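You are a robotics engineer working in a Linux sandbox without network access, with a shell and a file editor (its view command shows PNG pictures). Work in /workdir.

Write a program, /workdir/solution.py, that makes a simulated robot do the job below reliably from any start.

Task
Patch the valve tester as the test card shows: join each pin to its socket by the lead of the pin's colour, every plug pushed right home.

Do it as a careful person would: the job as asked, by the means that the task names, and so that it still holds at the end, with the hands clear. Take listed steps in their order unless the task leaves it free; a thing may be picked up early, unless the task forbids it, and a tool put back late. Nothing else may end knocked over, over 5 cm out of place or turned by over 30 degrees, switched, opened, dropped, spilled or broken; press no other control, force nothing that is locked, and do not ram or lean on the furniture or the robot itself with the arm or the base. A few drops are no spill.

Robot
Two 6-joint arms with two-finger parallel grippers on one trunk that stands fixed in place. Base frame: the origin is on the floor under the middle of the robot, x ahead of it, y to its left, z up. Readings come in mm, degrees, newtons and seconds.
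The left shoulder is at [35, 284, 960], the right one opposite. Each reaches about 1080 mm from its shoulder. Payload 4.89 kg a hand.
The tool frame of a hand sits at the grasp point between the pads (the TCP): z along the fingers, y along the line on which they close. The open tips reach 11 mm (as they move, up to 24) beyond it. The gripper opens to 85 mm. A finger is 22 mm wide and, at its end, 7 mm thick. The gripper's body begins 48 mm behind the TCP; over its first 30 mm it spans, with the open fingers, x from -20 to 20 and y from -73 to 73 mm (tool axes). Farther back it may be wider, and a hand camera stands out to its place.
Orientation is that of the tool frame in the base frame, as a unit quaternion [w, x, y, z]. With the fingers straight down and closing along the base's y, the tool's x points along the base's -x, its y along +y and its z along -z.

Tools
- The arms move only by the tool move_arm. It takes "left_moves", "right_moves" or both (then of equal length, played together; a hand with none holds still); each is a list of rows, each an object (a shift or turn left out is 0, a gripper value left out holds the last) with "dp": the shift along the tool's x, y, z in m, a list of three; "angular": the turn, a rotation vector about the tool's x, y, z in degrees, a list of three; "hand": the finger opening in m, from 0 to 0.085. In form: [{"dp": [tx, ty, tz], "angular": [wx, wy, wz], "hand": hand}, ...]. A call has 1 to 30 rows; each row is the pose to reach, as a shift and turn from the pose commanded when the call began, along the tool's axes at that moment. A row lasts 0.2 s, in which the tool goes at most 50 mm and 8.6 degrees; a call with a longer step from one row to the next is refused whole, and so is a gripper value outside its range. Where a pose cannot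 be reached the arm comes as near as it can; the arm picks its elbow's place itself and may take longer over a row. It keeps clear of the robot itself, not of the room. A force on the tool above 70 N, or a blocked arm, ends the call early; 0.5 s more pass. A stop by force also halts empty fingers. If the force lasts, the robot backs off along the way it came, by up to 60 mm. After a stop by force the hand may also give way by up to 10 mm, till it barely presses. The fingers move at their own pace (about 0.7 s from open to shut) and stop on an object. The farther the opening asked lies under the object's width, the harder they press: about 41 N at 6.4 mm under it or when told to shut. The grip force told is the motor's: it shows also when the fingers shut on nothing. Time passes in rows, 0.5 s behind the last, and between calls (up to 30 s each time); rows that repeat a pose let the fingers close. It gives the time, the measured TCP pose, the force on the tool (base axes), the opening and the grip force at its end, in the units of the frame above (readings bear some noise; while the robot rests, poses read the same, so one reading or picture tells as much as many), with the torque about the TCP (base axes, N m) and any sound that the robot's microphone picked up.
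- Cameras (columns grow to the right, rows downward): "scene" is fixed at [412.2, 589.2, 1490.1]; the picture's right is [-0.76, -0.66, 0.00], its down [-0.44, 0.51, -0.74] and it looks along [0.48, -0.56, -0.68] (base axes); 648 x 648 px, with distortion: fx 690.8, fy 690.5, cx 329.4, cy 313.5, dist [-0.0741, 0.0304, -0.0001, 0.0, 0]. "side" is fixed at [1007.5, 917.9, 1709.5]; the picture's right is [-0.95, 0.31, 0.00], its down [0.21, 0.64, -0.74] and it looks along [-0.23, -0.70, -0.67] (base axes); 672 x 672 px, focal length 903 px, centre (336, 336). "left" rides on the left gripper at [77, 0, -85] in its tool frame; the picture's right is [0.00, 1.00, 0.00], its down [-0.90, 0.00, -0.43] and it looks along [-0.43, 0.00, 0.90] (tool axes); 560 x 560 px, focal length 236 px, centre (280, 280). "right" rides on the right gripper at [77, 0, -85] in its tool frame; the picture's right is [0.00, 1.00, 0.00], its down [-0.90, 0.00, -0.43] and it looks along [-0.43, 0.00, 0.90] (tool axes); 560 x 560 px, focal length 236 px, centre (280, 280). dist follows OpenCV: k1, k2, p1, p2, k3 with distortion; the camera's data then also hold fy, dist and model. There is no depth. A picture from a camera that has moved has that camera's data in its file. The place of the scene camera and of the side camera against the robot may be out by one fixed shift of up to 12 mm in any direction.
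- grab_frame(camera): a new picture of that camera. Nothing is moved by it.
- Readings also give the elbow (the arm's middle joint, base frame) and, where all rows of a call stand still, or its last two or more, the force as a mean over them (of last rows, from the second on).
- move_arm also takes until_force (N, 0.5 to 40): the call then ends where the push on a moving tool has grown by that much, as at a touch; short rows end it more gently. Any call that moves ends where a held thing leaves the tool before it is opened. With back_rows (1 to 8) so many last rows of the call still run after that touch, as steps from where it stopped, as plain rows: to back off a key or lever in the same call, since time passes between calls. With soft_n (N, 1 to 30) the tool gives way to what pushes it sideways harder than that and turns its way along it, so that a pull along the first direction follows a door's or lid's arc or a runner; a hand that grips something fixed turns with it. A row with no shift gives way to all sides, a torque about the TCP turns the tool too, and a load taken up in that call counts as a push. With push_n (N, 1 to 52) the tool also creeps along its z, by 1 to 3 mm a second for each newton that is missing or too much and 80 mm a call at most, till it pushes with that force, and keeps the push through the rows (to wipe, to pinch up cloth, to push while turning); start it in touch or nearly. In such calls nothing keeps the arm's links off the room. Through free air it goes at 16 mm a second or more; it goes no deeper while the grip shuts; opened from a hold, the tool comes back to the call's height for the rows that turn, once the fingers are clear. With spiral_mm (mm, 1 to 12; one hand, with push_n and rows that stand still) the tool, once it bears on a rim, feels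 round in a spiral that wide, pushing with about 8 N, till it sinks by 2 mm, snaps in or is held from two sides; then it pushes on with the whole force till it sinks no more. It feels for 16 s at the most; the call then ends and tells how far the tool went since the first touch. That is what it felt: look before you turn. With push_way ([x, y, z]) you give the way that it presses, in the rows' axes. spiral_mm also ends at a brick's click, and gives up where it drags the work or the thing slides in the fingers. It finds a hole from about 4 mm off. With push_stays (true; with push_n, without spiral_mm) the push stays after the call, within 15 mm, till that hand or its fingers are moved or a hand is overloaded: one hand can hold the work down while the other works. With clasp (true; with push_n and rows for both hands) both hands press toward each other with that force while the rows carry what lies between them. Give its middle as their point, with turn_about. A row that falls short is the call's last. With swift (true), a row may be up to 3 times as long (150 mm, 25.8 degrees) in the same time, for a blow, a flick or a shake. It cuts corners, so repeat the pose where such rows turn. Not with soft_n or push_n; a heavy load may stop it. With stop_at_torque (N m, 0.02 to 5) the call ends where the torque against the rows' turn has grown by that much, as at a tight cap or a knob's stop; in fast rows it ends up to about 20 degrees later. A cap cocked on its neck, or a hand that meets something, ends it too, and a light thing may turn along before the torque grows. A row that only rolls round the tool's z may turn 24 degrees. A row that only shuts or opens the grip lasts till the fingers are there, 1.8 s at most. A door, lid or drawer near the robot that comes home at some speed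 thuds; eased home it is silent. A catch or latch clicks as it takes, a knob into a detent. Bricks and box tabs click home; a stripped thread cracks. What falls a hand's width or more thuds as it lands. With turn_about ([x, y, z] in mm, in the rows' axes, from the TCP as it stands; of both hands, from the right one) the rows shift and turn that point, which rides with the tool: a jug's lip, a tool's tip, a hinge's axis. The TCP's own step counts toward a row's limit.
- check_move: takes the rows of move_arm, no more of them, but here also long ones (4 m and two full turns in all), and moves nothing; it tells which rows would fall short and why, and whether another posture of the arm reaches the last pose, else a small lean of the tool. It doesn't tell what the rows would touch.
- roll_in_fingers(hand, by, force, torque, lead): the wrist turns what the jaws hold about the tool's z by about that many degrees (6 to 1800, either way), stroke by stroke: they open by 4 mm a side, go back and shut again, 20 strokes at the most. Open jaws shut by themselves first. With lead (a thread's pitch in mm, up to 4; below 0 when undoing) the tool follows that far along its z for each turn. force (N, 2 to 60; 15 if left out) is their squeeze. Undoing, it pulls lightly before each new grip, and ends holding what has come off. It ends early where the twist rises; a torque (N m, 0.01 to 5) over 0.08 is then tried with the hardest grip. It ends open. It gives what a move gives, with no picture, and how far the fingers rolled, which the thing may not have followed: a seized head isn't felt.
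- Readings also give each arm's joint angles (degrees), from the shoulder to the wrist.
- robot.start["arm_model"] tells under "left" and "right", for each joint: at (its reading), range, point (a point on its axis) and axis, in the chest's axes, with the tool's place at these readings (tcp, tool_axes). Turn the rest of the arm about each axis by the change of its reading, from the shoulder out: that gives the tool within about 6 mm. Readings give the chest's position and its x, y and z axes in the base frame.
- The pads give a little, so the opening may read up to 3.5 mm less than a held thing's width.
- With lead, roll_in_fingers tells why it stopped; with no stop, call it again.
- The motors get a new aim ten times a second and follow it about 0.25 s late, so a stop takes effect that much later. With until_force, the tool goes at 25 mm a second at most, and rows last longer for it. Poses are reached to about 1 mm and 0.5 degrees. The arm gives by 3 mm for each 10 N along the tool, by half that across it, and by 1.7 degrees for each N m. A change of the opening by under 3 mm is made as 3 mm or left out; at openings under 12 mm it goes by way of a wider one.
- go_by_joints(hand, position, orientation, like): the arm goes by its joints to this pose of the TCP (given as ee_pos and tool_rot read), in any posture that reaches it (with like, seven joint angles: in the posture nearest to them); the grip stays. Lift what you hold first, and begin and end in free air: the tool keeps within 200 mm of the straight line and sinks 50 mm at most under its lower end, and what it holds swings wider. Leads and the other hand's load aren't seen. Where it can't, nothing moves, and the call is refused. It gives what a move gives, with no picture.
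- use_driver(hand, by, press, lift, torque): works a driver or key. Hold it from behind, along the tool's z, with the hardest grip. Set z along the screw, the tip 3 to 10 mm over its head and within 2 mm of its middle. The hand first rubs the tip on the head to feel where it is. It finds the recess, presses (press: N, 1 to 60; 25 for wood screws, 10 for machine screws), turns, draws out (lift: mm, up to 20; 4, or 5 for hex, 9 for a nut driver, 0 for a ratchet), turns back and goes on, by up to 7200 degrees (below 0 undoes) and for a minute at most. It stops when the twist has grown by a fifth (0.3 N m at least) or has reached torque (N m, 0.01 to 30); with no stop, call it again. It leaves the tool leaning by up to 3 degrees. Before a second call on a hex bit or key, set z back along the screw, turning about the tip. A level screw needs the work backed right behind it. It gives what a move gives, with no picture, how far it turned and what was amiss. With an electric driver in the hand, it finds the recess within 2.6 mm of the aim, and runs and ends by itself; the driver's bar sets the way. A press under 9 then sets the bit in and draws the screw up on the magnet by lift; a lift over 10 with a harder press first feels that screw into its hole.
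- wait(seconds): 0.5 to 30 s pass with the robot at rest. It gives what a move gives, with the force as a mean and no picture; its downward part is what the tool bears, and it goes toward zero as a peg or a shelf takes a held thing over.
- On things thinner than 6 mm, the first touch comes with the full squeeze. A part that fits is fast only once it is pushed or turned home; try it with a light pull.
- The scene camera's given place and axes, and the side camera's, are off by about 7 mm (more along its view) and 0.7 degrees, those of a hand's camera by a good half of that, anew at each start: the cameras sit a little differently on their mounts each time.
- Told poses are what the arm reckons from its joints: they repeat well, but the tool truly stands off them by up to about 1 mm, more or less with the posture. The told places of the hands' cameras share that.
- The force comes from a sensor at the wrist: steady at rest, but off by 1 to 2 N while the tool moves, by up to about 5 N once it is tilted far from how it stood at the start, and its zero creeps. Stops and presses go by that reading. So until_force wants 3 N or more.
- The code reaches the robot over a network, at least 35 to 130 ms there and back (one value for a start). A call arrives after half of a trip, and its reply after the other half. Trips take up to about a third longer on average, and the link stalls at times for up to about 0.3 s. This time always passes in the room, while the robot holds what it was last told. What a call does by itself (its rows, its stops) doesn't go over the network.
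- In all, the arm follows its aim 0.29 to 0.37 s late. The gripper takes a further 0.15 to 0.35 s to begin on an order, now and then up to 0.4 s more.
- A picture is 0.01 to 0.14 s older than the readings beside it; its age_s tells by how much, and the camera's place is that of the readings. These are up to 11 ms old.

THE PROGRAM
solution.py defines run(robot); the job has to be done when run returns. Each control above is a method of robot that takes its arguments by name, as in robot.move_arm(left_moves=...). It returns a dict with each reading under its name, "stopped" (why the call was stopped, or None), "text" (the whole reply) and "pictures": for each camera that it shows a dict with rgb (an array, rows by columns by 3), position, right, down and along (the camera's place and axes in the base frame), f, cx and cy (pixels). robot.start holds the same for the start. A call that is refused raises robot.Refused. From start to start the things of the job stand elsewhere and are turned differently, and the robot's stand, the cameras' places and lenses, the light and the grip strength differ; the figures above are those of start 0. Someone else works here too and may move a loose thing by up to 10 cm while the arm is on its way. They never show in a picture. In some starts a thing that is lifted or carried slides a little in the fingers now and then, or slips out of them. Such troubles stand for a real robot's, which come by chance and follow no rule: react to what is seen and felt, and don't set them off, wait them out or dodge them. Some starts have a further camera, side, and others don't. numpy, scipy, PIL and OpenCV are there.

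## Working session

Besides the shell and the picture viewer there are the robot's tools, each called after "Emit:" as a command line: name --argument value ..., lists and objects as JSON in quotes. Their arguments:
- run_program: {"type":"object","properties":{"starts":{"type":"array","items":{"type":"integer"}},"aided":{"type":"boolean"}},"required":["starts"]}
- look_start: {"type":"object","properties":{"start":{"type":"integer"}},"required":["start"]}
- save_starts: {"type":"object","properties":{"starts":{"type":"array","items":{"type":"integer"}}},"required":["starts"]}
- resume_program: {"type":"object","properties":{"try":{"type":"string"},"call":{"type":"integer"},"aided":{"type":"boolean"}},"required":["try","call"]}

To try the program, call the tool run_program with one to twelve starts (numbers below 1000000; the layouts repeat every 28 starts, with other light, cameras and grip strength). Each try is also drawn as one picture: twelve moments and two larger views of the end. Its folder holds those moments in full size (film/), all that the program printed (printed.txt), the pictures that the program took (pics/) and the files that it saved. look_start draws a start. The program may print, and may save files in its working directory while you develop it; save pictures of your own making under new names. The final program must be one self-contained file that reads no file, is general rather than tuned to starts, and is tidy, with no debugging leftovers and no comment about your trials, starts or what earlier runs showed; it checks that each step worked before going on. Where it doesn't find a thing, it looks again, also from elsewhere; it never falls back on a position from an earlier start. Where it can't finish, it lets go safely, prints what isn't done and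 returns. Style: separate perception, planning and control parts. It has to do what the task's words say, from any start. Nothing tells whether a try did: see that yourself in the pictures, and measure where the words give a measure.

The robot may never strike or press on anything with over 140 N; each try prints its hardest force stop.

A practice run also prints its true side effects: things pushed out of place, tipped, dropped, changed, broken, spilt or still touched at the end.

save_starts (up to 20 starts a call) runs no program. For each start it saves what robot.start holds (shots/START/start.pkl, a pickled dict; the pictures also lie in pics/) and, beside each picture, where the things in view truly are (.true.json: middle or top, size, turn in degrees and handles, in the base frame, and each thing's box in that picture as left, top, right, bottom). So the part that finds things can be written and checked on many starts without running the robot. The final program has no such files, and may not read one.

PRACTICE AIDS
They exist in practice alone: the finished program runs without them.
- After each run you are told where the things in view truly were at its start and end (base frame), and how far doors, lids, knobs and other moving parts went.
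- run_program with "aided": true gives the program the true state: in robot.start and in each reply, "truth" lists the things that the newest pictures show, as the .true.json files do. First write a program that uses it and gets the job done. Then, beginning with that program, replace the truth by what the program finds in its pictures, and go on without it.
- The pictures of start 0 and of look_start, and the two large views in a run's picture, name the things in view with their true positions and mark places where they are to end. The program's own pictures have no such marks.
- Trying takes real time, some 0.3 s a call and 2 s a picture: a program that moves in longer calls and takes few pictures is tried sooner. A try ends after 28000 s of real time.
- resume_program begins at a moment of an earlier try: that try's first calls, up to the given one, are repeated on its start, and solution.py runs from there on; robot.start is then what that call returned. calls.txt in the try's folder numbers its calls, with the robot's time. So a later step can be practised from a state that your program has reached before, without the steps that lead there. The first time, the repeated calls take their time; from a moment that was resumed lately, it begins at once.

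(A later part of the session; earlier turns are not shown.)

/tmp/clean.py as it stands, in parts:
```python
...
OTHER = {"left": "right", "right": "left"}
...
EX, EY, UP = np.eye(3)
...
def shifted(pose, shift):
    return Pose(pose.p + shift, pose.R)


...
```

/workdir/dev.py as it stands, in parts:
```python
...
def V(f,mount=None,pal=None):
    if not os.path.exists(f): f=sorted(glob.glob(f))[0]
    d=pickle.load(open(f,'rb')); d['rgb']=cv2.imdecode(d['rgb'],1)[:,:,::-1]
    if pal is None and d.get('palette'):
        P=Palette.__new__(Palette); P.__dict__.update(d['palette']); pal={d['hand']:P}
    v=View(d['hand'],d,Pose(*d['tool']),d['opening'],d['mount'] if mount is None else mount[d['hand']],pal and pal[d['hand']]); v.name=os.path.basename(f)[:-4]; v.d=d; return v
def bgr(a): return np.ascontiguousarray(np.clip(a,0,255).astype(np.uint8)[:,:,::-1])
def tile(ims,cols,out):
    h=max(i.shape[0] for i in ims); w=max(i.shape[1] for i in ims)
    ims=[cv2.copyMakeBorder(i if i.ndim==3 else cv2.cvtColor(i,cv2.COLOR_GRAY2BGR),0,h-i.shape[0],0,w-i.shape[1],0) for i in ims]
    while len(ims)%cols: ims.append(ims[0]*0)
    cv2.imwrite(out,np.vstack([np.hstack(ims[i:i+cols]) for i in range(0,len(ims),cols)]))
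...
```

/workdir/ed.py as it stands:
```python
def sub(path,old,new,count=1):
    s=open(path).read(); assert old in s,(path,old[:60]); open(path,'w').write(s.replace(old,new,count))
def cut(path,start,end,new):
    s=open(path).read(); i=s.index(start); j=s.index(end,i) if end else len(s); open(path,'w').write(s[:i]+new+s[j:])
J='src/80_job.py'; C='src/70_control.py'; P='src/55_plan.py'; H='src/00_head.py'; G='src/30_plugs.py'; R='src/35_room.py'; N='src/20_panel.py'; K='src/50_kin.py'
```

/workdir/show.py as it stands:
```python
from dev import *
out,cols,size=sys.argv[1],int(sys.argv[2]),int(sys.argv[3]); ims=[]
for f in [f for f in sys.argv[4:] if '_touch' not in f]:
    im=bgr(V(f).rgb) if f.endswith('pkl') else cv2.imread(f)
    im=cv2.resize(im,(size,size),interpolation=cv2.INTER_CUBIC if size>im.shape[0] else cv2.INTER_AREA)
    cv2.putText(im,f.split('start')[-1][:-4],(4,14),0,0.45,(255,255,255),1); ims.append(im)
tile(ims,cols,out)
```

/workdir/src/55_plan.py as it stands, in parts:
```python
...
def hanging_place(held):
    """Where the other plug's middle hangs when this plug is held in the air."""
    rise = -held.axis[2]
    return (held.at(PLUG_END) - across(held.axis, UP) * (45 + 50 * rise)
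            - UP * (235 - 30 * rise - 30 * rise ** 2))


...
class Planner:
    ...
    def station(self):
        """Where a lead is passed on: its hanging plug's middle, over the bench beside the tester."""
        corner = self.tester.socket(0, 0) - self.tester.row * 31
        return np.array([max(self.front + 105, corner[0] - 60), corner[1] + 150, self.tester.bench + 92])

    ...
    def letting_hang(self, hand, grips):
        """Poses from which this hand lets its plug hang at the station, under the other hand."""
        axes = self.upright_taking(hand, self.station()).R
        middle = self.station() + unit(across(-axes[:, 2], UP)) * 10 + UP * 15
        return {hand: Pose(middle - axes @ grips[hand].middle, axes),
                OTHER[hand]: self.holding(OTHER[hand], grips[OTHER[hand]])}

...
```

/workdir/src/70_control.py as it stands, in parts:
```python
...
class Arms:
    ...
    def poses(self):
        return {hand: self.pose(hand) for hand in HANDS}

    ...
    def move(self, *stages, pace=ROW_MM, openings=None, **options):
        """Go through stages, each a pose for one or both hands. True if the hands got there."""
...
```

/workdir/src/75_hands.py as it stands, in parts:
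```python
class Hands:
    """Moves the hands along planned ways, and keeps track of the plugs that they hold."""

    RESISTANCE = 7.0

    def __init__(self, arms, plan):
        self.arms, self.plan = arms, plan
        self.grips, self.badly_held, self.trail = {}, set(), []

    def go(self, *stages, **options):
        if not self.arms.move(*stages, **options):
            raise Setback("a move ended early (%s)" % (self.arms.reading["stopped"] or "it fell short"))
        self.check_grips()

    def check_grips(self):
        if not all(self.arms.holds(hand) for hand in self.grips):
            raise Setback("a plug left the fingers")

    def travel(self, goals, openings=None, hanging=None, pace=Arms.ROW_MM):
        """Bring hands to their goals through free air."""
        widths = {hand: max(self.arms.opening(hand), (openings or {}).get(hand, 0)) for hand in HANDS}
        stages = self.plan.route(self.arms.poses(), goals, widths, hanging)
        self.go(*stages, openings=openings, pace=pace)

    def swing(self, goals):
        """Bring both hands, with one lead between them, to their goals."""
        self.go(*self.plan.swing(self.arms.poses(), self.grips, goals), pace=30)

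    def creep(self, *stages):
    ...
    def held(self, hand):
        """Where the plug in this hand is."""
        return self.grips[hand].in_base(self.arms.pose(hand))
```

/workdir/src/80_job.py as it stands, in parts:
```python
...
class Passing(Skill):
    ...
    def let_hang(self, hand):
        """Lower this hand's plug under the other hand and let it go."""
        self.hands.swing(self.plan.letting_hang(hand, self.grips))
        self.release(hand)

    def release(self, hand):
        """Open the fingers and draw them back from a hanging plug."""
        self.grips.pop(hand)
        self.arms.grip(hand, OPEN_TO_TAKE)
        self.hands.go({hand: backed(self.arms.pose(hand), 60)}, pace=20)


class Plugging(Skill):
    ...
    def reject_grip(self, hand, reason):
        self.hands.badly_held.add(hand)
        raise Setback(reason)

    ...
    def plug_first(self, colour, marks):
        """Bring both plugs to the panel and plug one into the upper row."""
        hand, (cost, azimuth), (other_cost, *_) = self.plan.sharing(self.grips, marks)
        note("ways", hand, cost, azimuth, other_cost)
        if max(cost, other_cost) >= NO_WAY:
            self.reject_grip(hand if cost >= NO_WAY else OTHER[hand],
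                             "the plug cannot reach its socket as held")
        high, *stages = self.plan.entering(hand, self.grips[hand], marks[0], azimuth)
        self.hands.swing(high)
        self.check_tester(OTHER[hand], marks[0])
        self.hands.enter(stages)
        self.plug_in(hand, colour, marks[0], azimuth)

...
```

```bash
cd /workdir && cp old/solution_023.py solution.py; cut -c1-270 runs/029*/log.txt | head -90; python show.py v/a.png 3 500 $(ls runs/029*/s0* | grep -v touch | head -9)
```

```text
===== grey
   [2] swing t=544.7 real=10 n=24  L [810.8 344.8 980.7] e=65.6/30.9 F=[1.2 0.2 1.5] o=11.9 R [802.1 163.4 915.3] e=84.0/21.1 F=[ 2.1 -1.1  2.8] o=0.0 STOP stopped in row 17 (right hand): the held thing left the tool; the commanded pose is now the measured one 
SETBACK grey a move ended early (stopped in row 17 (right hand): the held thing left the tool; the commanded pose is now the measured one)
   [3] snap s001_left_patch_grey
   [4] snap s002_right_patch_grey
   [5] snap s003_scene_patch_grey.jpg
   truth []
   [7] rest t=551.1 real=21 n=18  R [ 448.4 -364.8 1129.3] e=1.8/0.0 F=[ 0.6  0.2 -0.2] o=0.0  
   [8] present t=553.4 real=24 n=3 {'until_force': 7.0} L [ 810.8  344.1 1018.9] e=0.4/0.0 F=[ 1.3 -0.4  1.3] o=11.9  
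   [9] present t=555.4 real=27 n=6  L [ 814.3  312.7 1037.3] e=0.8/0.2 F=[1.1 0.3 1.4] o=11.9  
   [10] watch_hanging t=560.0 real=32 n=19  R [723.7 251.2 938.9] e=2.7/0.3 F=[-0.3  0.  -0.3] o=44.9  
   [12] snap s004_right_watch_hanging_grey
   [13] watch_hanging t=567.5 real=40 n=10  R [745.5 195.  938.1] e=0.7/0.2 F=[ 1.8 -0.5  2.1] o=45.2  
   [14] snap s005_right_watch_hanging_grey
hanging Plug(mid [800.6 251.1 849.4] ax [ 0.08  0.43 -0.9 ]) 0.66 expected [787.7 246.2 831.6] held Plug(mid [ 818.6  318.7 1021.4] ax [ 0.31  0.72 -0.62])
   [15] take_hanging t=570.1 real=44 n=6  R [779.3 196.8 883. ] e=0.6/0.3 F=[ 0.8 -0.8  4.2] o=44.9  
   [16] snap s006_right_take_hanging_grey
refit Plug(mid [800.3 251.  849.6] ax [ 0.07  0.43 -0.9 ]) 0.57
   [17] take_hanging t=572.4 real=47 n=6  R [795.4 237.8 860.4] e=0.9/0.4 F=[ 0.8 -0.7  3.6] o=44.9  
   [18] settle t=573.4 real=48 n=1  R [796.6 238.4 861.7] e=1.1/0.2 F=[ 1.  -0.2  3.8] o=44.9  
   [19] settle t=574.3 real=49 n=1  R [795.5 237.5 860.8] e=0.6/0.2 F=[ 0.6 -0.1  3.4] o=44.9  
   [20] take_hanging t=575.8 real=51 n=1  R [795.5 237.6 860.8] e=0.1/0.5 F=[ 1.  -0.9  4.2] o=11.6  
grip right Plug(mid [ 3.9 -0.  17.7] ax [0.63 0.   0.78])
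   [21] snap s007_right_take_hanging_grey
TAKEN True Plug(mid [800.6 251.1 849.2] ax [ 0.08  0.43 -0.9 ]) 39.12 [ 0.3 -0.4  0.4]
ways left 0.08 75.00 0.00
   [22] swing t=582.3 real=66 n=25  L [ 844.9  -29.8 1015. ] e=2.2/0.5 F=[ 1.7  0.1 -1.3] o=11.9 R [ 697.6 -114.9  987. ] e=0.5/0.2 F=[0.7 1.  0.1] o=11.6  
   [23] snap s008_right_check_tester_grey
tester [ 0.4 -0.1  0.2] -0.04 14
   [24] plug_first t=589.4 real=79 n=6 {'until_force': 7.0} L [898.1 -34.  875.2] e=1.5/0.4 F=[ 1.5 -1.  -1. ] o=11.9 R [ 735.6 -118.5  881.9] e=0.4/0.3 F=[0.5 1.  0.9] o=11.6  
   [25] plug_first t=591.7 real=84 n=2 {'until_force': 7.0} L [859.7 -32.  860.6] e=1.2/0.2 F=[ 2.  -0.6 -0.5] o=11.9 R [ 716.7 -116.6  875.6] e=0.6/0.2 F=[1.  0.4 0.7] o=11.6  
   [26] snap s009_left_feel_panel_grey
hover [-0.8  0.5  1.1] 9
   [27] feel_panel t=592.9 real=87 n=1 {'until_force': 7.0} L [866.5 -30.1 857.9] e=0.4/0.7 F=[ 1.2 -1.2 -0.7] o=11.9  
   [28] sink t=595.8 real=94 n=14 {'until_force': 6} L [870.4 -30.1 847. ] e=10.1/0.3 F=[ 2.  -1.4  0.1] o=11.9 STOP stopped in row 11 (left hand): the force on the tool changed by as much as was asked; the commanded pose now lies on the row's lin 
   [29] snap s010_left_feel_panel_grey
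before 1.64 [27.4  0.  40.4] 44.00
touch [-0.6  0.3  0.9] 10 [26.2 -0.  39.3] 44.00
   [30] find_hole t=597.3 real=97 n=3  L [865.2 -31.6 847.3] e=0.7/0.5 F=[ 2.  -0.7 -0.7] o=11.9  
   [31] sink t=599.0 real=101 n=7 {'until_force': 7} L [865.9 -31.4 845.3] e=8.9/0.0 F=[ 1.4 -1.3 -0.1] o=11.9 STOP stopped in row 5 (left hand): the force on the tool changed by as much as was asked; the commanded pose now lies on the row's line 
DAB [0. 0.] [0.12] [0.  0.5]
   [32] find_hole t=600.2 real=103 n=2  L [865.2 -29.2 847.1] e=0.8/0.4 F=[ 2.1 -1.  -1.3] o=11.9  
   [33] sink t=601.9 real=106 n=7 {'until_force': 7} L [865.7 -29.7 845. ] e=8.8/0.4 F=[ 1.8 -1.4 -0.4] o=11.9 STOP stopped in row 6 (left hand): the force on the tool changed by as much as was asked; the commanded pose now lies on the row's line 
DAB [1.8 0. ] [0.19] [1.4 0.3]
   [34] find_hole t=603.2 real=108 n=3  L [865.  -32.5 847.2] e=0.8/0.4 F=[ 1.8 -1.  -0.7] o=11.9  
   [35] sink t=605.0 real=111 n=7 {'until_force': 7} L [866.4 -32.9 845.4] e=8.8/0.4 F=[ 2.  -1.5 -0.2] o=11.6 STOP stopped in row 6 (left hand): the force on the tool changed by as much as was asked; the commanded pose now lies on the row's line 
DAB [-1.8  0. ] [0.18] [-1.9  0.3]
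   [36] find_hole t=606.3 real=114 n=3  L [864.  -27.7 846.8] e=0.6/0.8 F=[ 2.6 -0.8 -0.8] o=11.6  
   [37] sink t=608.0 real=117 n=7 {'until_force': 7} L [864.6 -27.3 844.6] e=8.8/0.0 F=[ 2.2 -0.1 -0.5] o=11.6 STOP stopped in row 5 (left hand): the force on the tool changed by as much as was asked; the commanded pose now lies on the row's line 
DAB [3.6 0. ] [0.18] [ 4.3 -0.1]
   [38] find_hole t=609.5 real=120 n=4  L [865.5 -35.3 847.7] e=0.7/0.5 F=[ 1.7 -0.4 -1.3] o=11.6  
   [39] sink t=611.2 real=123 n=7 {'until_force': 7} L [866.8 -35.3 845.5] e=8.7/0.1 F=[ 1.5 -0.4 -1. ] o=11.6 STOP stopped in row 5 (left hand): the force on the tool changed by as much as was asked; the commanded pose now lies on the row's line 
DAB [-3.6  0. ] [0.33] [-4.3  0.4]
   [40] find_hole t=612.5 real=126 n=3  L [865.1 -30.5 847.9] e=0.9/0.5 F=[ 1.6 -0.4 -0.8] o=11.6  
   [41] sink t=614.4 real=130 n=8 {'until_force': 7} L [866.8 -30.4 845.7] e=9.0/0.0 F=[ 2.1 -0.8 -0.1] o=11.6 STOP stopped in row 6 (left hand): the force on the tool changed by as much as was asked; the commanded pose now lies on the row's line 
DAB [0.9 1.4] [0.04] [1.  1.2]
   [42] find_hole t=615.7 real=134 n=3  L [862.8 -32.  846.4] e=1.2/0.2 F=[ 2.6 -1.3 -1. ] o=11.6  
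   [43] sink t=617.5 real=137 n=7 {'until_force': 7} L [864.1 -32.4 844.5] e=8.8/0.3 F=[ 2.4 -1.5 -0.1] o=11.6 STOP stopped in row 6 (left hand): the force on the tool changed by as much as was asked; the commanded pose now lies on the row's line 
DAB [-0.9 -1.4] [0.23] [-1.  -1.8]
   [44] find_hole t=618.6 real=139 n=2  L [863.1 -30.7 847.4] e=0.4/0.2 F=[ 1.7 -1.  -1.1] o=11.6  
   [45] sink t=620.4 real=142 n=8 {'until_force': 7} L [864.4 -30.1 844.5] e=8.8/0.4 F=[ 2.5 -1.1 -0.2] o=11.6 STOP stopped in row 6 (left hand): the force on the tool changed by as much as was asked; the commanded pose now lies on the row's line 
DAB [ 0.9 -1.4] [0.26] [ 1.3 -0.9]
   [46] find_hole t=621.7 real=145 n=3  L [865.3 -32.  847.9] e=0.9/0.4 F=[ 2.2 -0.6 -1. ] o=11.6  
   [47] sink t=623.6 real=148 n=8 {'until_force': 7} L [867.2 -32.1 845.5] e=8.7/0.3 F=[ 2.2 -0.5 -0.4] o=11.6 STOP stopped in row 7 (left hand): the force on the tool changed by as much as was asked; the commanded pose now lies on the row's line 
DAB [-0.9  1.4] [0.34] [-1.2  1.3]
   [48] find_hole t=625.2 real=152 n=4  L [863.9 -25.7 847. ] e=0.2/0.3 F=[ 1.7 -1.7 -0.8] o=11.6  
   [49] sink t=626.8 real=156 n=8 {'until_force': 7} L [865.2 -25.6 843.5] e=7.7/0.2 F=[ 1.5 -1.  -1. ] o=11.6 STOP stopped in row 5 (left hand): the force on the tool changed by as much as was asked; the commanded pose now lies on the row's line 
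   [50] sink t=628.3 real=158 n=5 {'until_force': 9} L [865.3 -25.4 842.3] e=6.5/0.3 F=[ 1.6  2.  -1.1] o=11.6 STOP stopped in row 4 (left hand): the force on the tool changed by as much as was asked; the commanded pose now lies on the row's line 
   [51] sink t=630.0 real=161 n=5 {'until_force': 9} L [866.5 -25.1 838.4] e=2.5/0.1 F=[0.  2.2 3.2] o=11.6  
DAB [5.4 0. ] [1.33, 2.52, 6.57] [ 6.8 -0.4]
   [52] sink t=634.0 real=169 n=21 {'until_force': 24} L [870.7 -27.  827.6] e=21.3/0.2 F=[ 2.5 -1.7  1.9] o=11.6 STOP stopped in row 17 (left hand): the force on the tool changed by as much as was asked; the commanded pose now lies on the row's lin [heard: snap]
PUSH 24 18.19 True
   [53] sink t=636.4 real=173 n=12 {'until_force': 24} L [870.7 -27.  827.6] e=18.0/0.1 F=[ 1.  -1.2  1.9] o=11.6 STOP stopped in row 9 (left hand): the force on the tool changed by as much as was asked; the commanded pose now lies on the row's line 
SEAT 18.19 -0.01 2.57 True
   [54] snap s011_left_plug_in_grey
   [55] draw_back t=637.8 real=176 n=1  L [870.8 -27.2 826.6] e=1.0/0.5 F=[ 1.9 -0.5 -0.8] o=23.1  
   [56] draw_back t=644.2 real=181 n=6 {'until_force': 7.0} L [822.7  73.  912.9] e=1.4/0.2 F=[ 2.4 -1.7 -1. ] o=23.1  
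   [57] rest t=648.2 real=185 n=16  L [ 449.5  364.6 1128.4] e=1.7/0.4 F=[ 1.3 -0.4  0.9] o=23.1  
way 0.00 -8.00 [0, 7]
   [58] plug_second t=650.8 real=191 n=4 {'until_force': 7.0} L [ 450.4  365.1 1130.6] e=0.7/0.5 F=[ 0.7 -0.4  1. ] o=23.1 R [ 721.4 -161.4  874.4] e=0.6/0.2 F=[ 0.   1.8 -1. ] o=11.6  
   [59] snap s012_right_check_tester_grey
tester [0.1 0.  0.1] -0.03 14
   [60] plug_second t=653.9 real=198 n=3 {'until_force': 7.0} L [ 449.8  364.8 1129.8] e=0.3/0.3 F=[ 0.7 -0.7  2. ] o=23.1 R [ 749.1 -163.8  827.7] e=0.5/0.4 F=[ 0.5  0.6 -0.4] o=11.6  
   [61] plug_second t=656.2 real=201 n=2 {'until_force': 7.0} L [ 449.8  364.8 1129.8] e=0.3/0.3 F=[ 0.8 -0.9  1.9] o=23.1 R [ 787.  -168.4  841. ] e=0.3/0.3 F=[-0.6  0.5 -0.3] o=11.6  
   [62] snap s013_right_feel_panel_grey
hover [ 0.1 -0.1  0.1] 11
   [63] feel_panel t=657.4 real=204 n=1 {'until_force': 7.0} R [ 788.9 -162.9  834.5] e=0.8/0.3 F=[ 0.3  1.4 -0.3] o=11.6  
   [64] sink t=660.1 real=209 n=14 {'until_force': 6} R [ 792.5 -163.3  825.5] e=11.6/0.0 F=[0.  0.9 0. ] o=11.6 STOP stopped in row 10 (right hand): the force on the tool changed by as much as was asked; the commanded pose now lies on the row's li 
   [65] snap s014_right_feel_panel_grey
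before 0.21 [24.7 -0.4 43.3] 39.12
```

View /workdir/v/a.png

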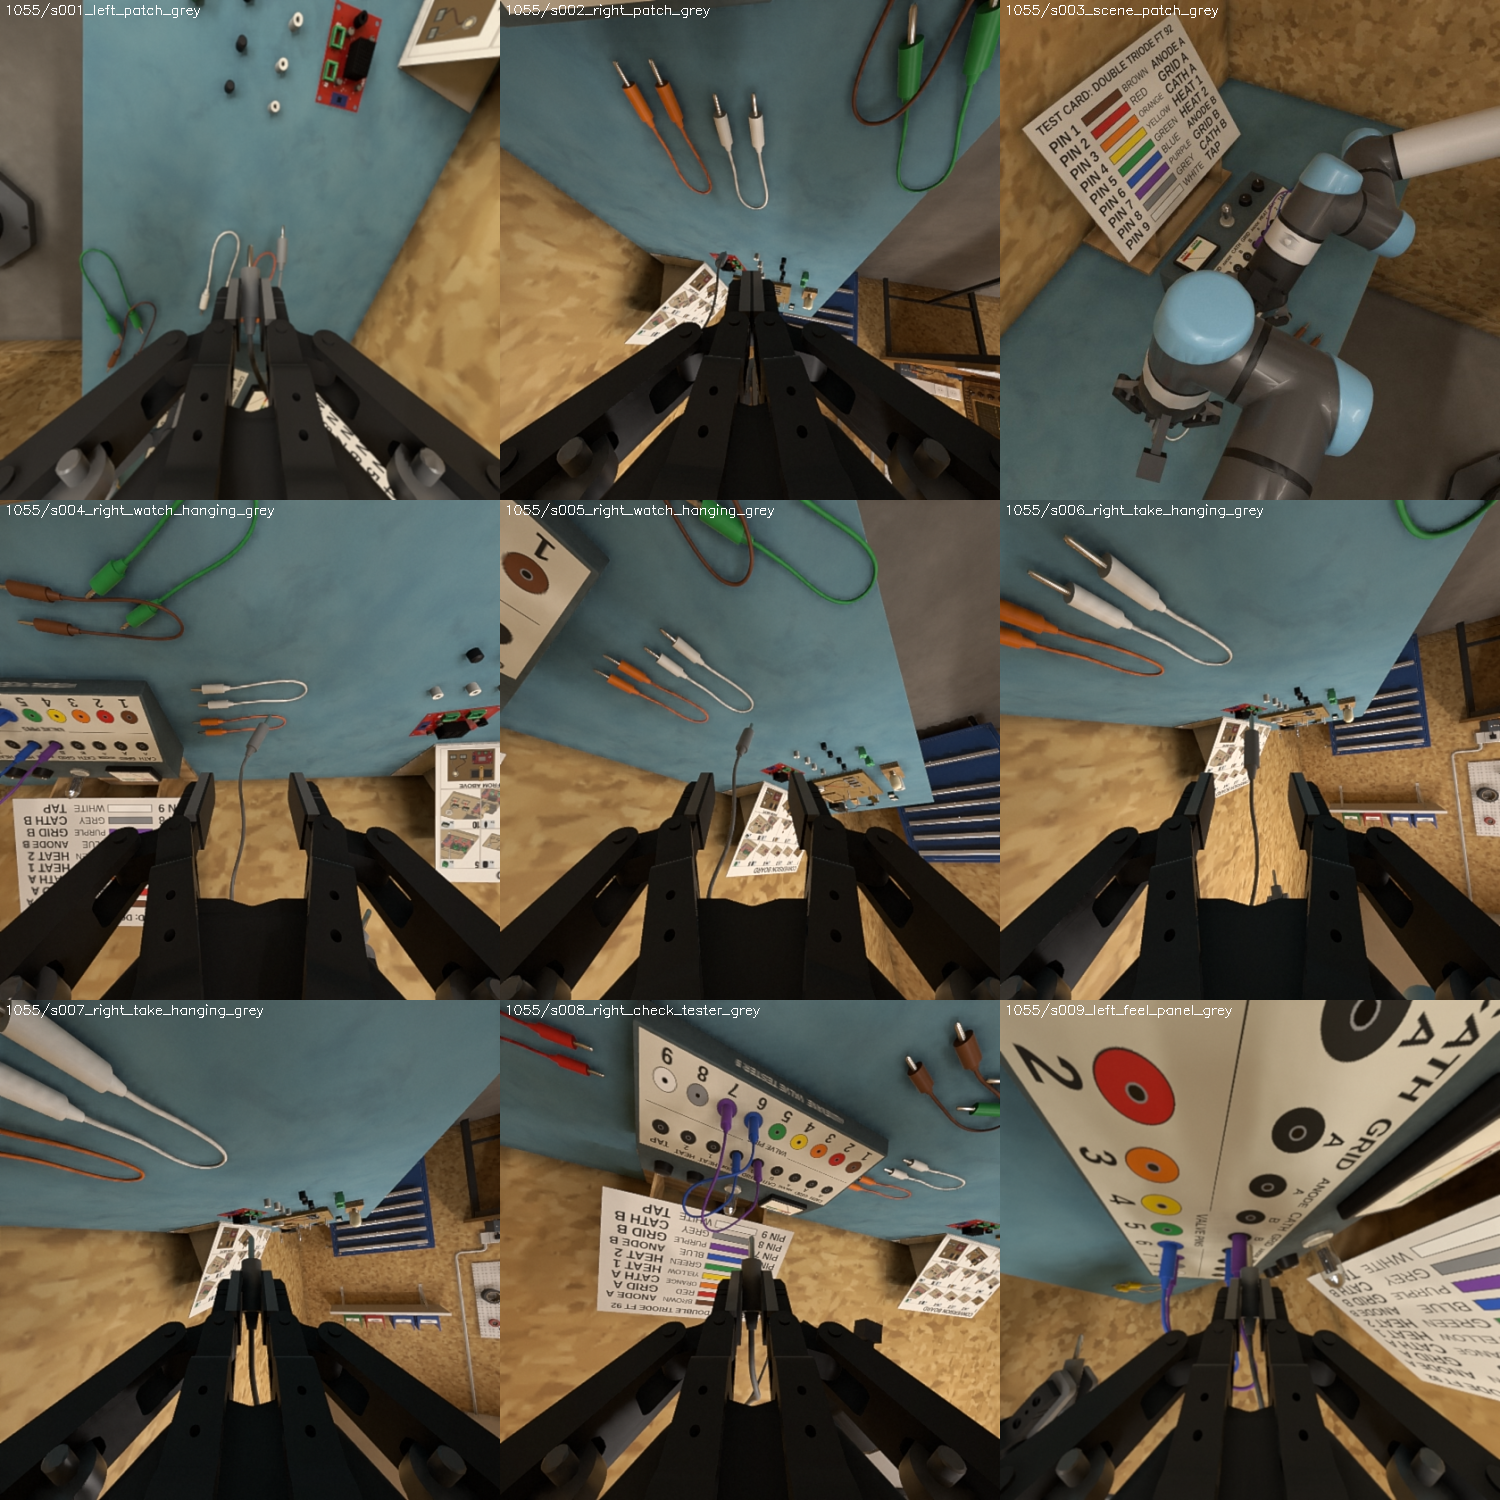

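```bash
cd /workdir && python - <<'EOF' && ./build.sh dev_hooks.py e12.py && grep -c TAUT solution.py
from ed import *
D='src/75_hands.py'
sub(D,'''    RESISTANCE = 7.0
''','''    RESISTANCE, TAUT = 7.0, 12.0
''')
sub(D,'''        """Bring both hands, with one lead between them, to their goals."""
        self.go(*self.plan.swing(self.arms.poses(), self.grips, goals), pace=30)
''','''        """Bring both hands, with one lead between them, to their goals. False if it comes taut."""
        stages = self.plan.swing(self.arms.poses(), self.grips, goals)
        arrived = self.arms.move(*stages, pace=30, until_force=self.TAUT)
        self.check_grips()
        return arrived
''')
sub(J,'''        """Lower this hand's plug under the other hand and let it go."""
        self.hands.swing(self.plan.letting_hang(hand, self.grips))
        self.release(hand)
''','''        """Lower this hand's plug under the other hand and let it go.

        If the lead comes taut on the way, both hands go on as one to where it can hang free.
        """
        if not self.hands.swing(self.plan.letting_hang(hand, self.grips)):
            print("A lead came taut between the hands.")
            shift = self.plan.station() + UP * 20 - hanging_place(self.hands.held(OTHER[hand]))
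            self.hands.travel({each: shifted(pose, shift) for each, pose in self.arms.poses().items()})
        self.release(hand)
''')
sub(J,'''        self.hands.swing(high)
''','''        if not self.hands.swing(high):
            self.reject_grip(hand, "the lead came taut between the hands")
''')
EOF
```

```text
2420 solution.py
2
```

Emit:
resume_program --try "024_start1055" --call 229 --aided true

```text
start 1055: the program ran to its end; ended at 953 s after 223 calls; force stops 0; side effects: none; picture: runs/030_start1055/film.png
truly, at the start (base frame, mm): brown test lead middle [733.0, 127.0, 745.0]; brown test plug middle [698.0, 48.0, 746.0], turned -16.0 degrees; brown test plug middle [730.0, 39.0, 746.0], turned -16.0 degrees; red test lead middle [868.0, -404.0, 743.0]; red test plug middle [850.0, -318.0, 746.0], turned 0.0 degrees; red test plug middle [884.0, -318.0, 746.0], turned 0.0 degrees; orange test lead middle [932.0, 242.0, 743.0]; orange test plug middle [915.0, 156.0, 746.0], turned 0.0 degrees; orange test plug middle [949.0, 156.0, 746.0], turned 0.0 degrees; yellow test lead middle [723.0, -423.0, 743.0]; yellow test plug middle [698.0, -339.0, 746.0], turned 6.0 degrees; yellow test plug middle [733.0, -336.0, 746.0], turned 5.0 degrees; green test lead middle [680.0, 210.0, 743.0]; green test plug middle [697.0, 124.0, 746.0], turned 23.0 degrees; green test plug middle [729.0, 138.0, 746.0], turned 23.0 degrees; blue test lead middle [949.0, -427.0, 743.0]
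truly, at the end (base frame, mm): brown test lead middle [733.0, 127.0, 745.0]; brown test plug middle [698.0, 48.0, 746.0], turned -16.0 degrees; brown test plug middle [730.0, 39.0, 746.0], turned -16.0 degrees; red test lead middle [868.0, -404.0, 743.0]; red test plug middle [850.0, -318.0, 746.0], turned 0.0 degrees; red test plug middle [884.0, -318.0, 746.0], turned 0.0 degrees; orange test lead middle [932.0, 242.0, 743.0]; orange test plug middle [915.0, 156.0, 746.0], turned 0.0 degrees; orange test plug middle [949.0, 156.0, 746.0], turned 0.0 degrees; yellow test lead middle [722.0, -423.0, 743.0]; yellow test plug middle [697.0, -339.0, 746.0], turned 7.0 degrees; yellow test plug middle [715.0, -340.0, 746.0], turned 18.0 degrees; green test lead middle [680.0, 210.0, 743.0]; green test plug middle [697.0, 124.0, 746.0], turned 23.0 degrees; green test plug middle [729.0, 138.0, 746.0], turned 23.0 degrees; blue test lead middle [830.0, -127.0, 873.0]
A lead came taut between the hands.
grey lead: the hanging plug does not keep still
grey lead: the hanging plug does not keep still
grey lead: the hanging plug does not keep still
grey lead: the hanging plug does not keep still
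grey lead: the hanging plug does not keep still
grey lead: the hanging plug does not keep still
grey lead: the hanging plug does not keep still
grey lead: no plug hangs from the hand
grey lead: the hanging plug does not keep still
grey lead: the hanging plug does not keep still
Something was heard to fall.
```

```bash
cd /workdir && cp old/solution_023.py solution.py; cut -c1-290 runs/030*/log.txt | head -52; python show.py v/a.png 3 450 $(ls runs/030*/s0* | grep -v touch | head -6)
```

```text
===== grey
   [2] swing t=546.2 real=15 n=24 {'until_force': 12.0} L [808.1 319.6 911.8] e=126.3/65.6 F=[ 1.4 -1.7  1.6] o=11.9 R [831.7 158.1 981.7] e=147.2/45.2 F=[0.9 1.9 4.5] o=11.6 STOP stopped in row 10 (right hand): the force on the tool changed by as much as was asked; the commanded pose now 
   [3] let_hang t=548.2 real=19 n=6  L [ 752.5  302.9 1044.9] e=1.0/0.5 F=[ 1.8 -3.8 -0.1] o=11.9 R [ 777.4  139.8 1114.5] e=1.4/0.3 F=[0.7 3.2 5. ] o=11.6  
   [4] snap s001_scene_rel2_grey.jpg
   truth []
   [5] release t=550.3 real=23 n=1  R [ 777.3  140.2 1114.4] e=0.4/0.2 F=[ 0.8 -1.3  3.3] o=45.2  
   [6] release t=552.2 real=27 n=6  R [ 763.9   97.7 1155.2] e=1.6/0.2 F=[ 1.  -1.   2.8] o=45.2  
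   [7] snap s002_scene_rel2_grey.jpg
   truth []
   [8] snap s003_left_rel2_grey
   [9] rest t=556.9 real=35 n=18  R [ 450.8 -365.4 1129.3] e=1.1/0.4 F=[ 0.6 -0.2  0.5] o=45.2  
   [10] present t=560.0 real=40 n=12  L [ 814.1  312.1 1037.3] e=0.8/0.5 F=[1.7 0.2 1.5] o=11.9  
   [11] watch_hanging t=564.6 real=47 n=19  R [722.6 249.7 934.9] e=3.6/0.5 F=[-0.3 -0.9 -0.9] o=45.2  
   [13] snap s004_right_watch_hanging_grey
   [14] watch_hanging t=572.3 real=59 n=11  R [744.5 195.3 938.3] e=1.2/0.2 F=[ 0.9 -0.2  1.8] o=45.2  
   [15] snap s005_right_watch_hanging_grey
hanging None 0.00 expected [786.9 245.7 831.2] held Plug(mid [ 818.7  317.9 1021.3] ax [ 0.32  0.72 -0.62])
   [16] watch_hanging t=574.9 real=64 n=7  R [722.4 228.4 936.2] e=1.1/0.2 F=[ 1.8 -0.2  0.5] o=45.2  
   [18] snap s006_right_watch_hanging_grey
   [19] watch_hanging t=582.4 real=75 n=10  R [764.5 183.1 937.4] e=0.3/0.4 F=[ 1.2 -1.4  2.3] o=45.2  
   [20] snap s007_right_watch_hanging_grey
hanging None 0.00 expected [786.9 245.7 831.2] held Plug(mid [ 818.6  317.9 1021.4] ax [ 0.32  0.72 -0.62])
   [21] watch_hanging t=585.1 real=80 n=7  R [731.8 207.3 937.9] e=0.9/0.2 F=[ 1.  -1.5  1.1] o=45.2  
   [23] snap s008_right_watch_hanging_grey
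   [24] watch_hanging t=592.6 real=92 n=10  R [786.7 179.4 936.6] e=0.8/0.5 F=[ 0.7 -0.5  1.9] o=45.2  
   [25] snap s009_right_watch_hanging_grey
hanging Plug(mid [826.5 170.  783.8] ax [ 0.31 -0.72 -0.63]) 0.39 expected [786.9 245.7 831.2] held Plug(mid [ 818.6  318.  1021.2] ax [ 0.31  0.72 -0.62])
   [26] take_hanging t=595.9 real=98 n=10  R [793.7 181.7 842.3] e=1.1/0.2 F=[ 0.  -0.4 -0.5] o=45.2  
   [27] snap s010_right_take_hanging_grey
refit Plug(mid [827.8 168.9 782.6] ax [ 0.23 -0.82 -0.52]) 0.27
SETBACK grey the hanging plug does not keep still
   [28] snap s011_left_patch_grey
   [29] snap s012_right_patch_grey
   [30] snap s013_scene_patch_grey.jpg
   truth []
   [32] watch_hanging t=602.0 real=111 n=15  R [720.9 250.9 937.8] e=0.6/0.2 F=[-0.4  0.4 -0.9] o=45.2  
   [34] snap s014_right_watch_hanging_grey
   [35] watch_hanging t=609.5 real=124 n=10  R [744.9 195.3 938.1] e=0.7/0.3 F=[ 1.2 -0.8  2.3] o=45.2  
   [36] snap s015_right_watch_hanging_grey
hanging None 0.00 expected [787.3 245.7 831.7] held Plug(mid [ 818.6  318.  1021.3] ax [ 0.31  0.72 -0.62])
   [37] watch_hanging t=612.0 real=130 n=7  R [722.1 227.9 937.1] e=1.3/0.2 F=[ 1.  -0.3  0.4] o=45.2  
   [39] snap s016_right_watch_hanging_grey
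   [40] watch_hanging t=619.5 real=144 n=10  R [765.3 183.2 937.3] e=0.9/0.2 F=[ 1.1 -1.1  2.6] o=45.2  
   [41] snap s017_right_watch_hanging_grey
hanging None 0.00 expected [787.3 245.7 831.7] held Plug(mid [ 818.6  317.9 1021.2] ax [ 0.31  0.72 -0.62])
   [42] watch_hanging t=622.0 real=149 n=7  R [732.9 208.3 938.4] e=1.0/0.1 F=[ 1.  -1.1  1.4] o=45.2  
   [44] snap s018_right_watch_hanging_grey
   [45] watch_hanging t=629.5 real=162 n=10  R [787.  178.8 937.7] e=0.5/0.4 F=[ 0.6 -0.3  2.1] o=45.2  
   [46] snap s019_right_watch_hanging_grey
hanging Plug(mid [826.6 171.9 784.6] ax [ 0.31 -0.73 -0.61]) 0.38 expected [787.3 245.7 831.7] held Plug(mid [ 818.6  317.9 1021.3] ax [ 0.31  0.72 -0.62])
   [47] take_hanging t=632.8 real=168 n=10  R [792.5 179.7 842.6] e=0.9/0.6 F=[ 0.1  0.2 -0.2] o=45.2  
   [48] snap s020_right_take_hanging_grey
```

View /workdir/v/a.png

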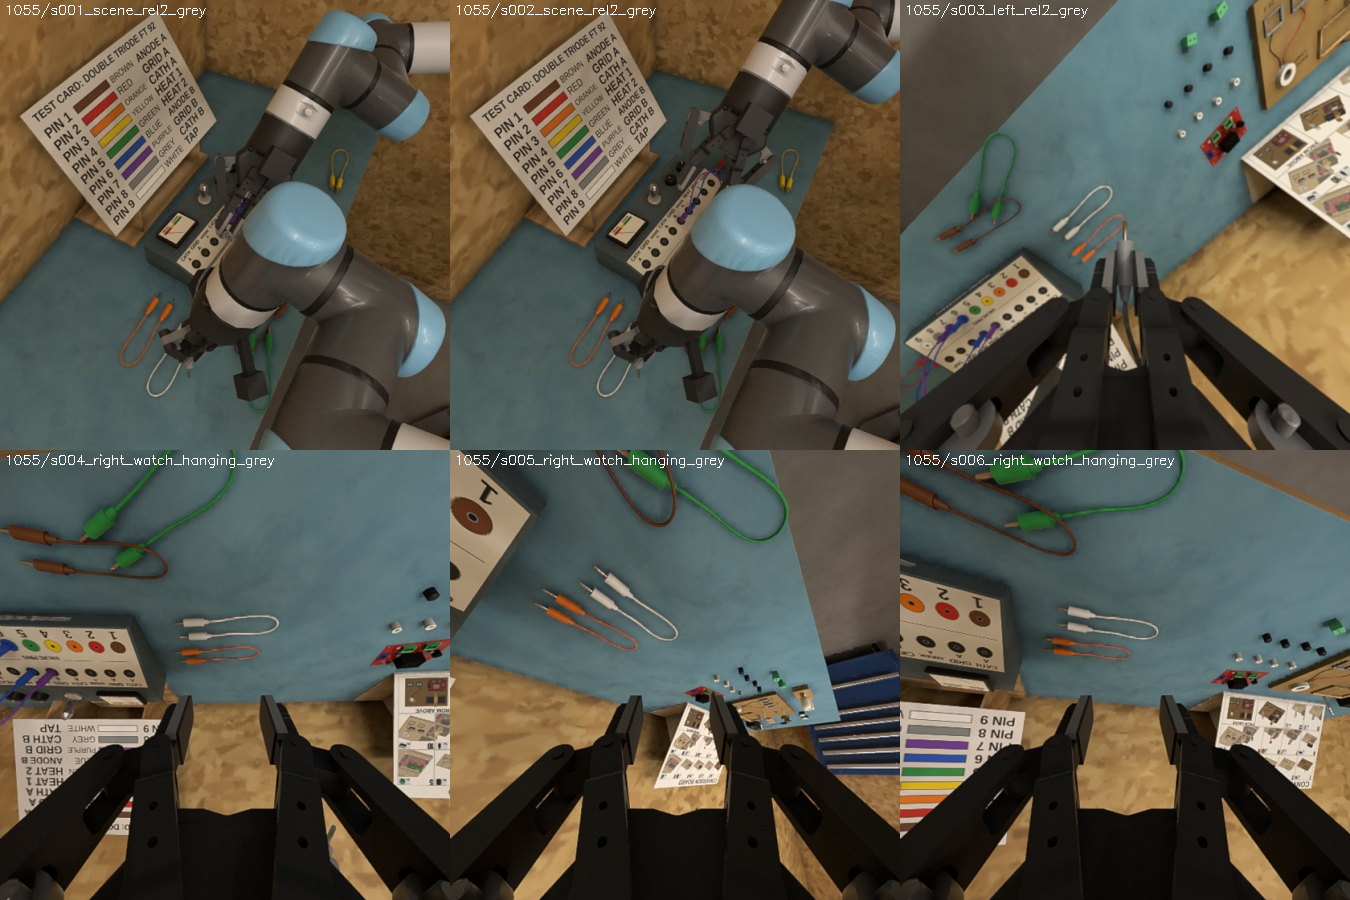

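```bash
cd /workdir && D=runs/030_start1055; ls $D | grep scene; ls $D/film; tail -22 $D/log.txt | cut -c1-250; python - <<'EOF'
from dev import *
import glob
D='runs/030_start1055/'
ims=[]
for f,(x,y) in ((D+'s001_scene_rel2_grey.jpg',(170,300)),(D+'s002_scene_rel2_grey.jpg',(170,300)),(D+'s013_scene_patch_grey.jpg',(20,330)),('runs/028_start1055/pics/278_scene.png',(150,330))):
    im=cv2.imread(f)[y:y+290,x:x+290]; im=cv2.resize(im,(640,640),interpolation=cv2.INTER_CUBIC); ims.append((255*(im/255.)**0.55).astype(np.uint8))
for f in glob.glob(D+'s01[12]*pkl'):
    im=cv2.resize(bgr(V(f).rgb),(640,640)); ims.append((255*(im/255.)**0.6).astype(np.uint8))
tile(ims,3,'v/a.png')
EOF
```

```text
s001_scene_rel2_grey.jpg
s002_scene_rel2_grey.jpg
s013_scene_patch_grey.jpg
s023_scene_patch_grey.jpg
s033_scene_patch_grey.jpg
s043_scene_patch_grey.jpg
s053_scene_patch_grey.jpg
s063_scene_patch_grey.jpg
s073_scene_patch_grey.jpg
s082_scene_patch_grey.jpg
s092_scene_patch_grey.jpg
s102_scene_patch_grey.jpg
00_538s.png
01_552s.png
02_582s.png
03_629s.png
04_634s.png
05_671s.png
06_707s.png
07_745s.png
08_783s.png
09_854s.png
10_893s.png
11_953s.png
   [205] snap s095_right_watch_hanging_grey
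   [206] watch_hanging t=915.4 real=640 n=10  R [764.  183.  938.5] e=0.8/0.4 F=[ 1.5 -1.2  3.2] o=45.2  
   [207] snap s096_right_watch_hanging_grey
hanging None 0.00 expected [787.2 245.7 831.7] held Plug(mid [ 818.6  317.9 1021.2] ax [ 0.31  0.72 -0.62])
   [208] watch_hanging t=917.9 real=644 n=7  R [732.9 208.2 937.7] e=0.7/0.2 F=[1.3 0.1 1.2] o=45.2  
   [210] snap s097_right_watch_hanging_grey
   [211] watch_hanging t=925.4 real=655 n=10  R [786.8 178.8 937.4] e=0.7/0.2 F=[ 0.8 -1.1  3.1] o=45.2  
   [212] snap s098_right_watch_hanging_grey
hanging Plug(mid [826.8 172.5 783.6] ax [ 0.33 -0.71 -0.62]) 0.37 expected [787.2 245.7 831.7] held Plug(mid [ 818.6  317.9 1021.3] ax [ 0.31  0.72 -0.62])
   [213] take_hanging t=928.7 real=660 n=10  R [792.3 184.5 840.9] e=0.5/0.2 F=[ 0.3  0.3 -0.5] o=45.2  
   [214] snap s099_right_take_hanging_grey
refit Plug(mid [828.  168.7 783.1] ax [ 0.22 -0.86 -0.47]) 0.26
SETBACK grey the hanging plug does not keep still
   [215] snap s100_left_patch_grey
   [216] snap s101_right_patch_grey
   [217] snap s102_scene_patch_grey.jpg
   truth []
   [219] put_down t=936.0 real=673 n=4 {'until_force': 4} L [813.7 312.6 933.9] e=0.8/0.1 F=[ 1.3 -0.2  1.6] o=11.6  
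   [220] draw_back t=937.3 real=675 n=1  L [813.7 312.6 933.8] e=0.1/0.0 F=[ 1.  -0.2  1.4] o=23.1  
   [221] draw_back t=943.6 real=681 n=6 {'until_force': 7.0} L [ 786.8  302.2 1070.3] e=0.7/0.1 F=[ 1.3 -1.   1.4] o=23.1  [heard: thud, thud]
   [222] rest t=947.8 real=684 n=17  L [ 450.4  364.6 1129.6] e=0.7/0.3 F=[ 1.8 -0.3  0.9] o=23.1  
   [223] rest t=953.1 real=687 n=22  R [ 450.3 -364.2 1130.9] e=1.2/0.2 F=[0.7 0.7 0.2] o=45.2  
```

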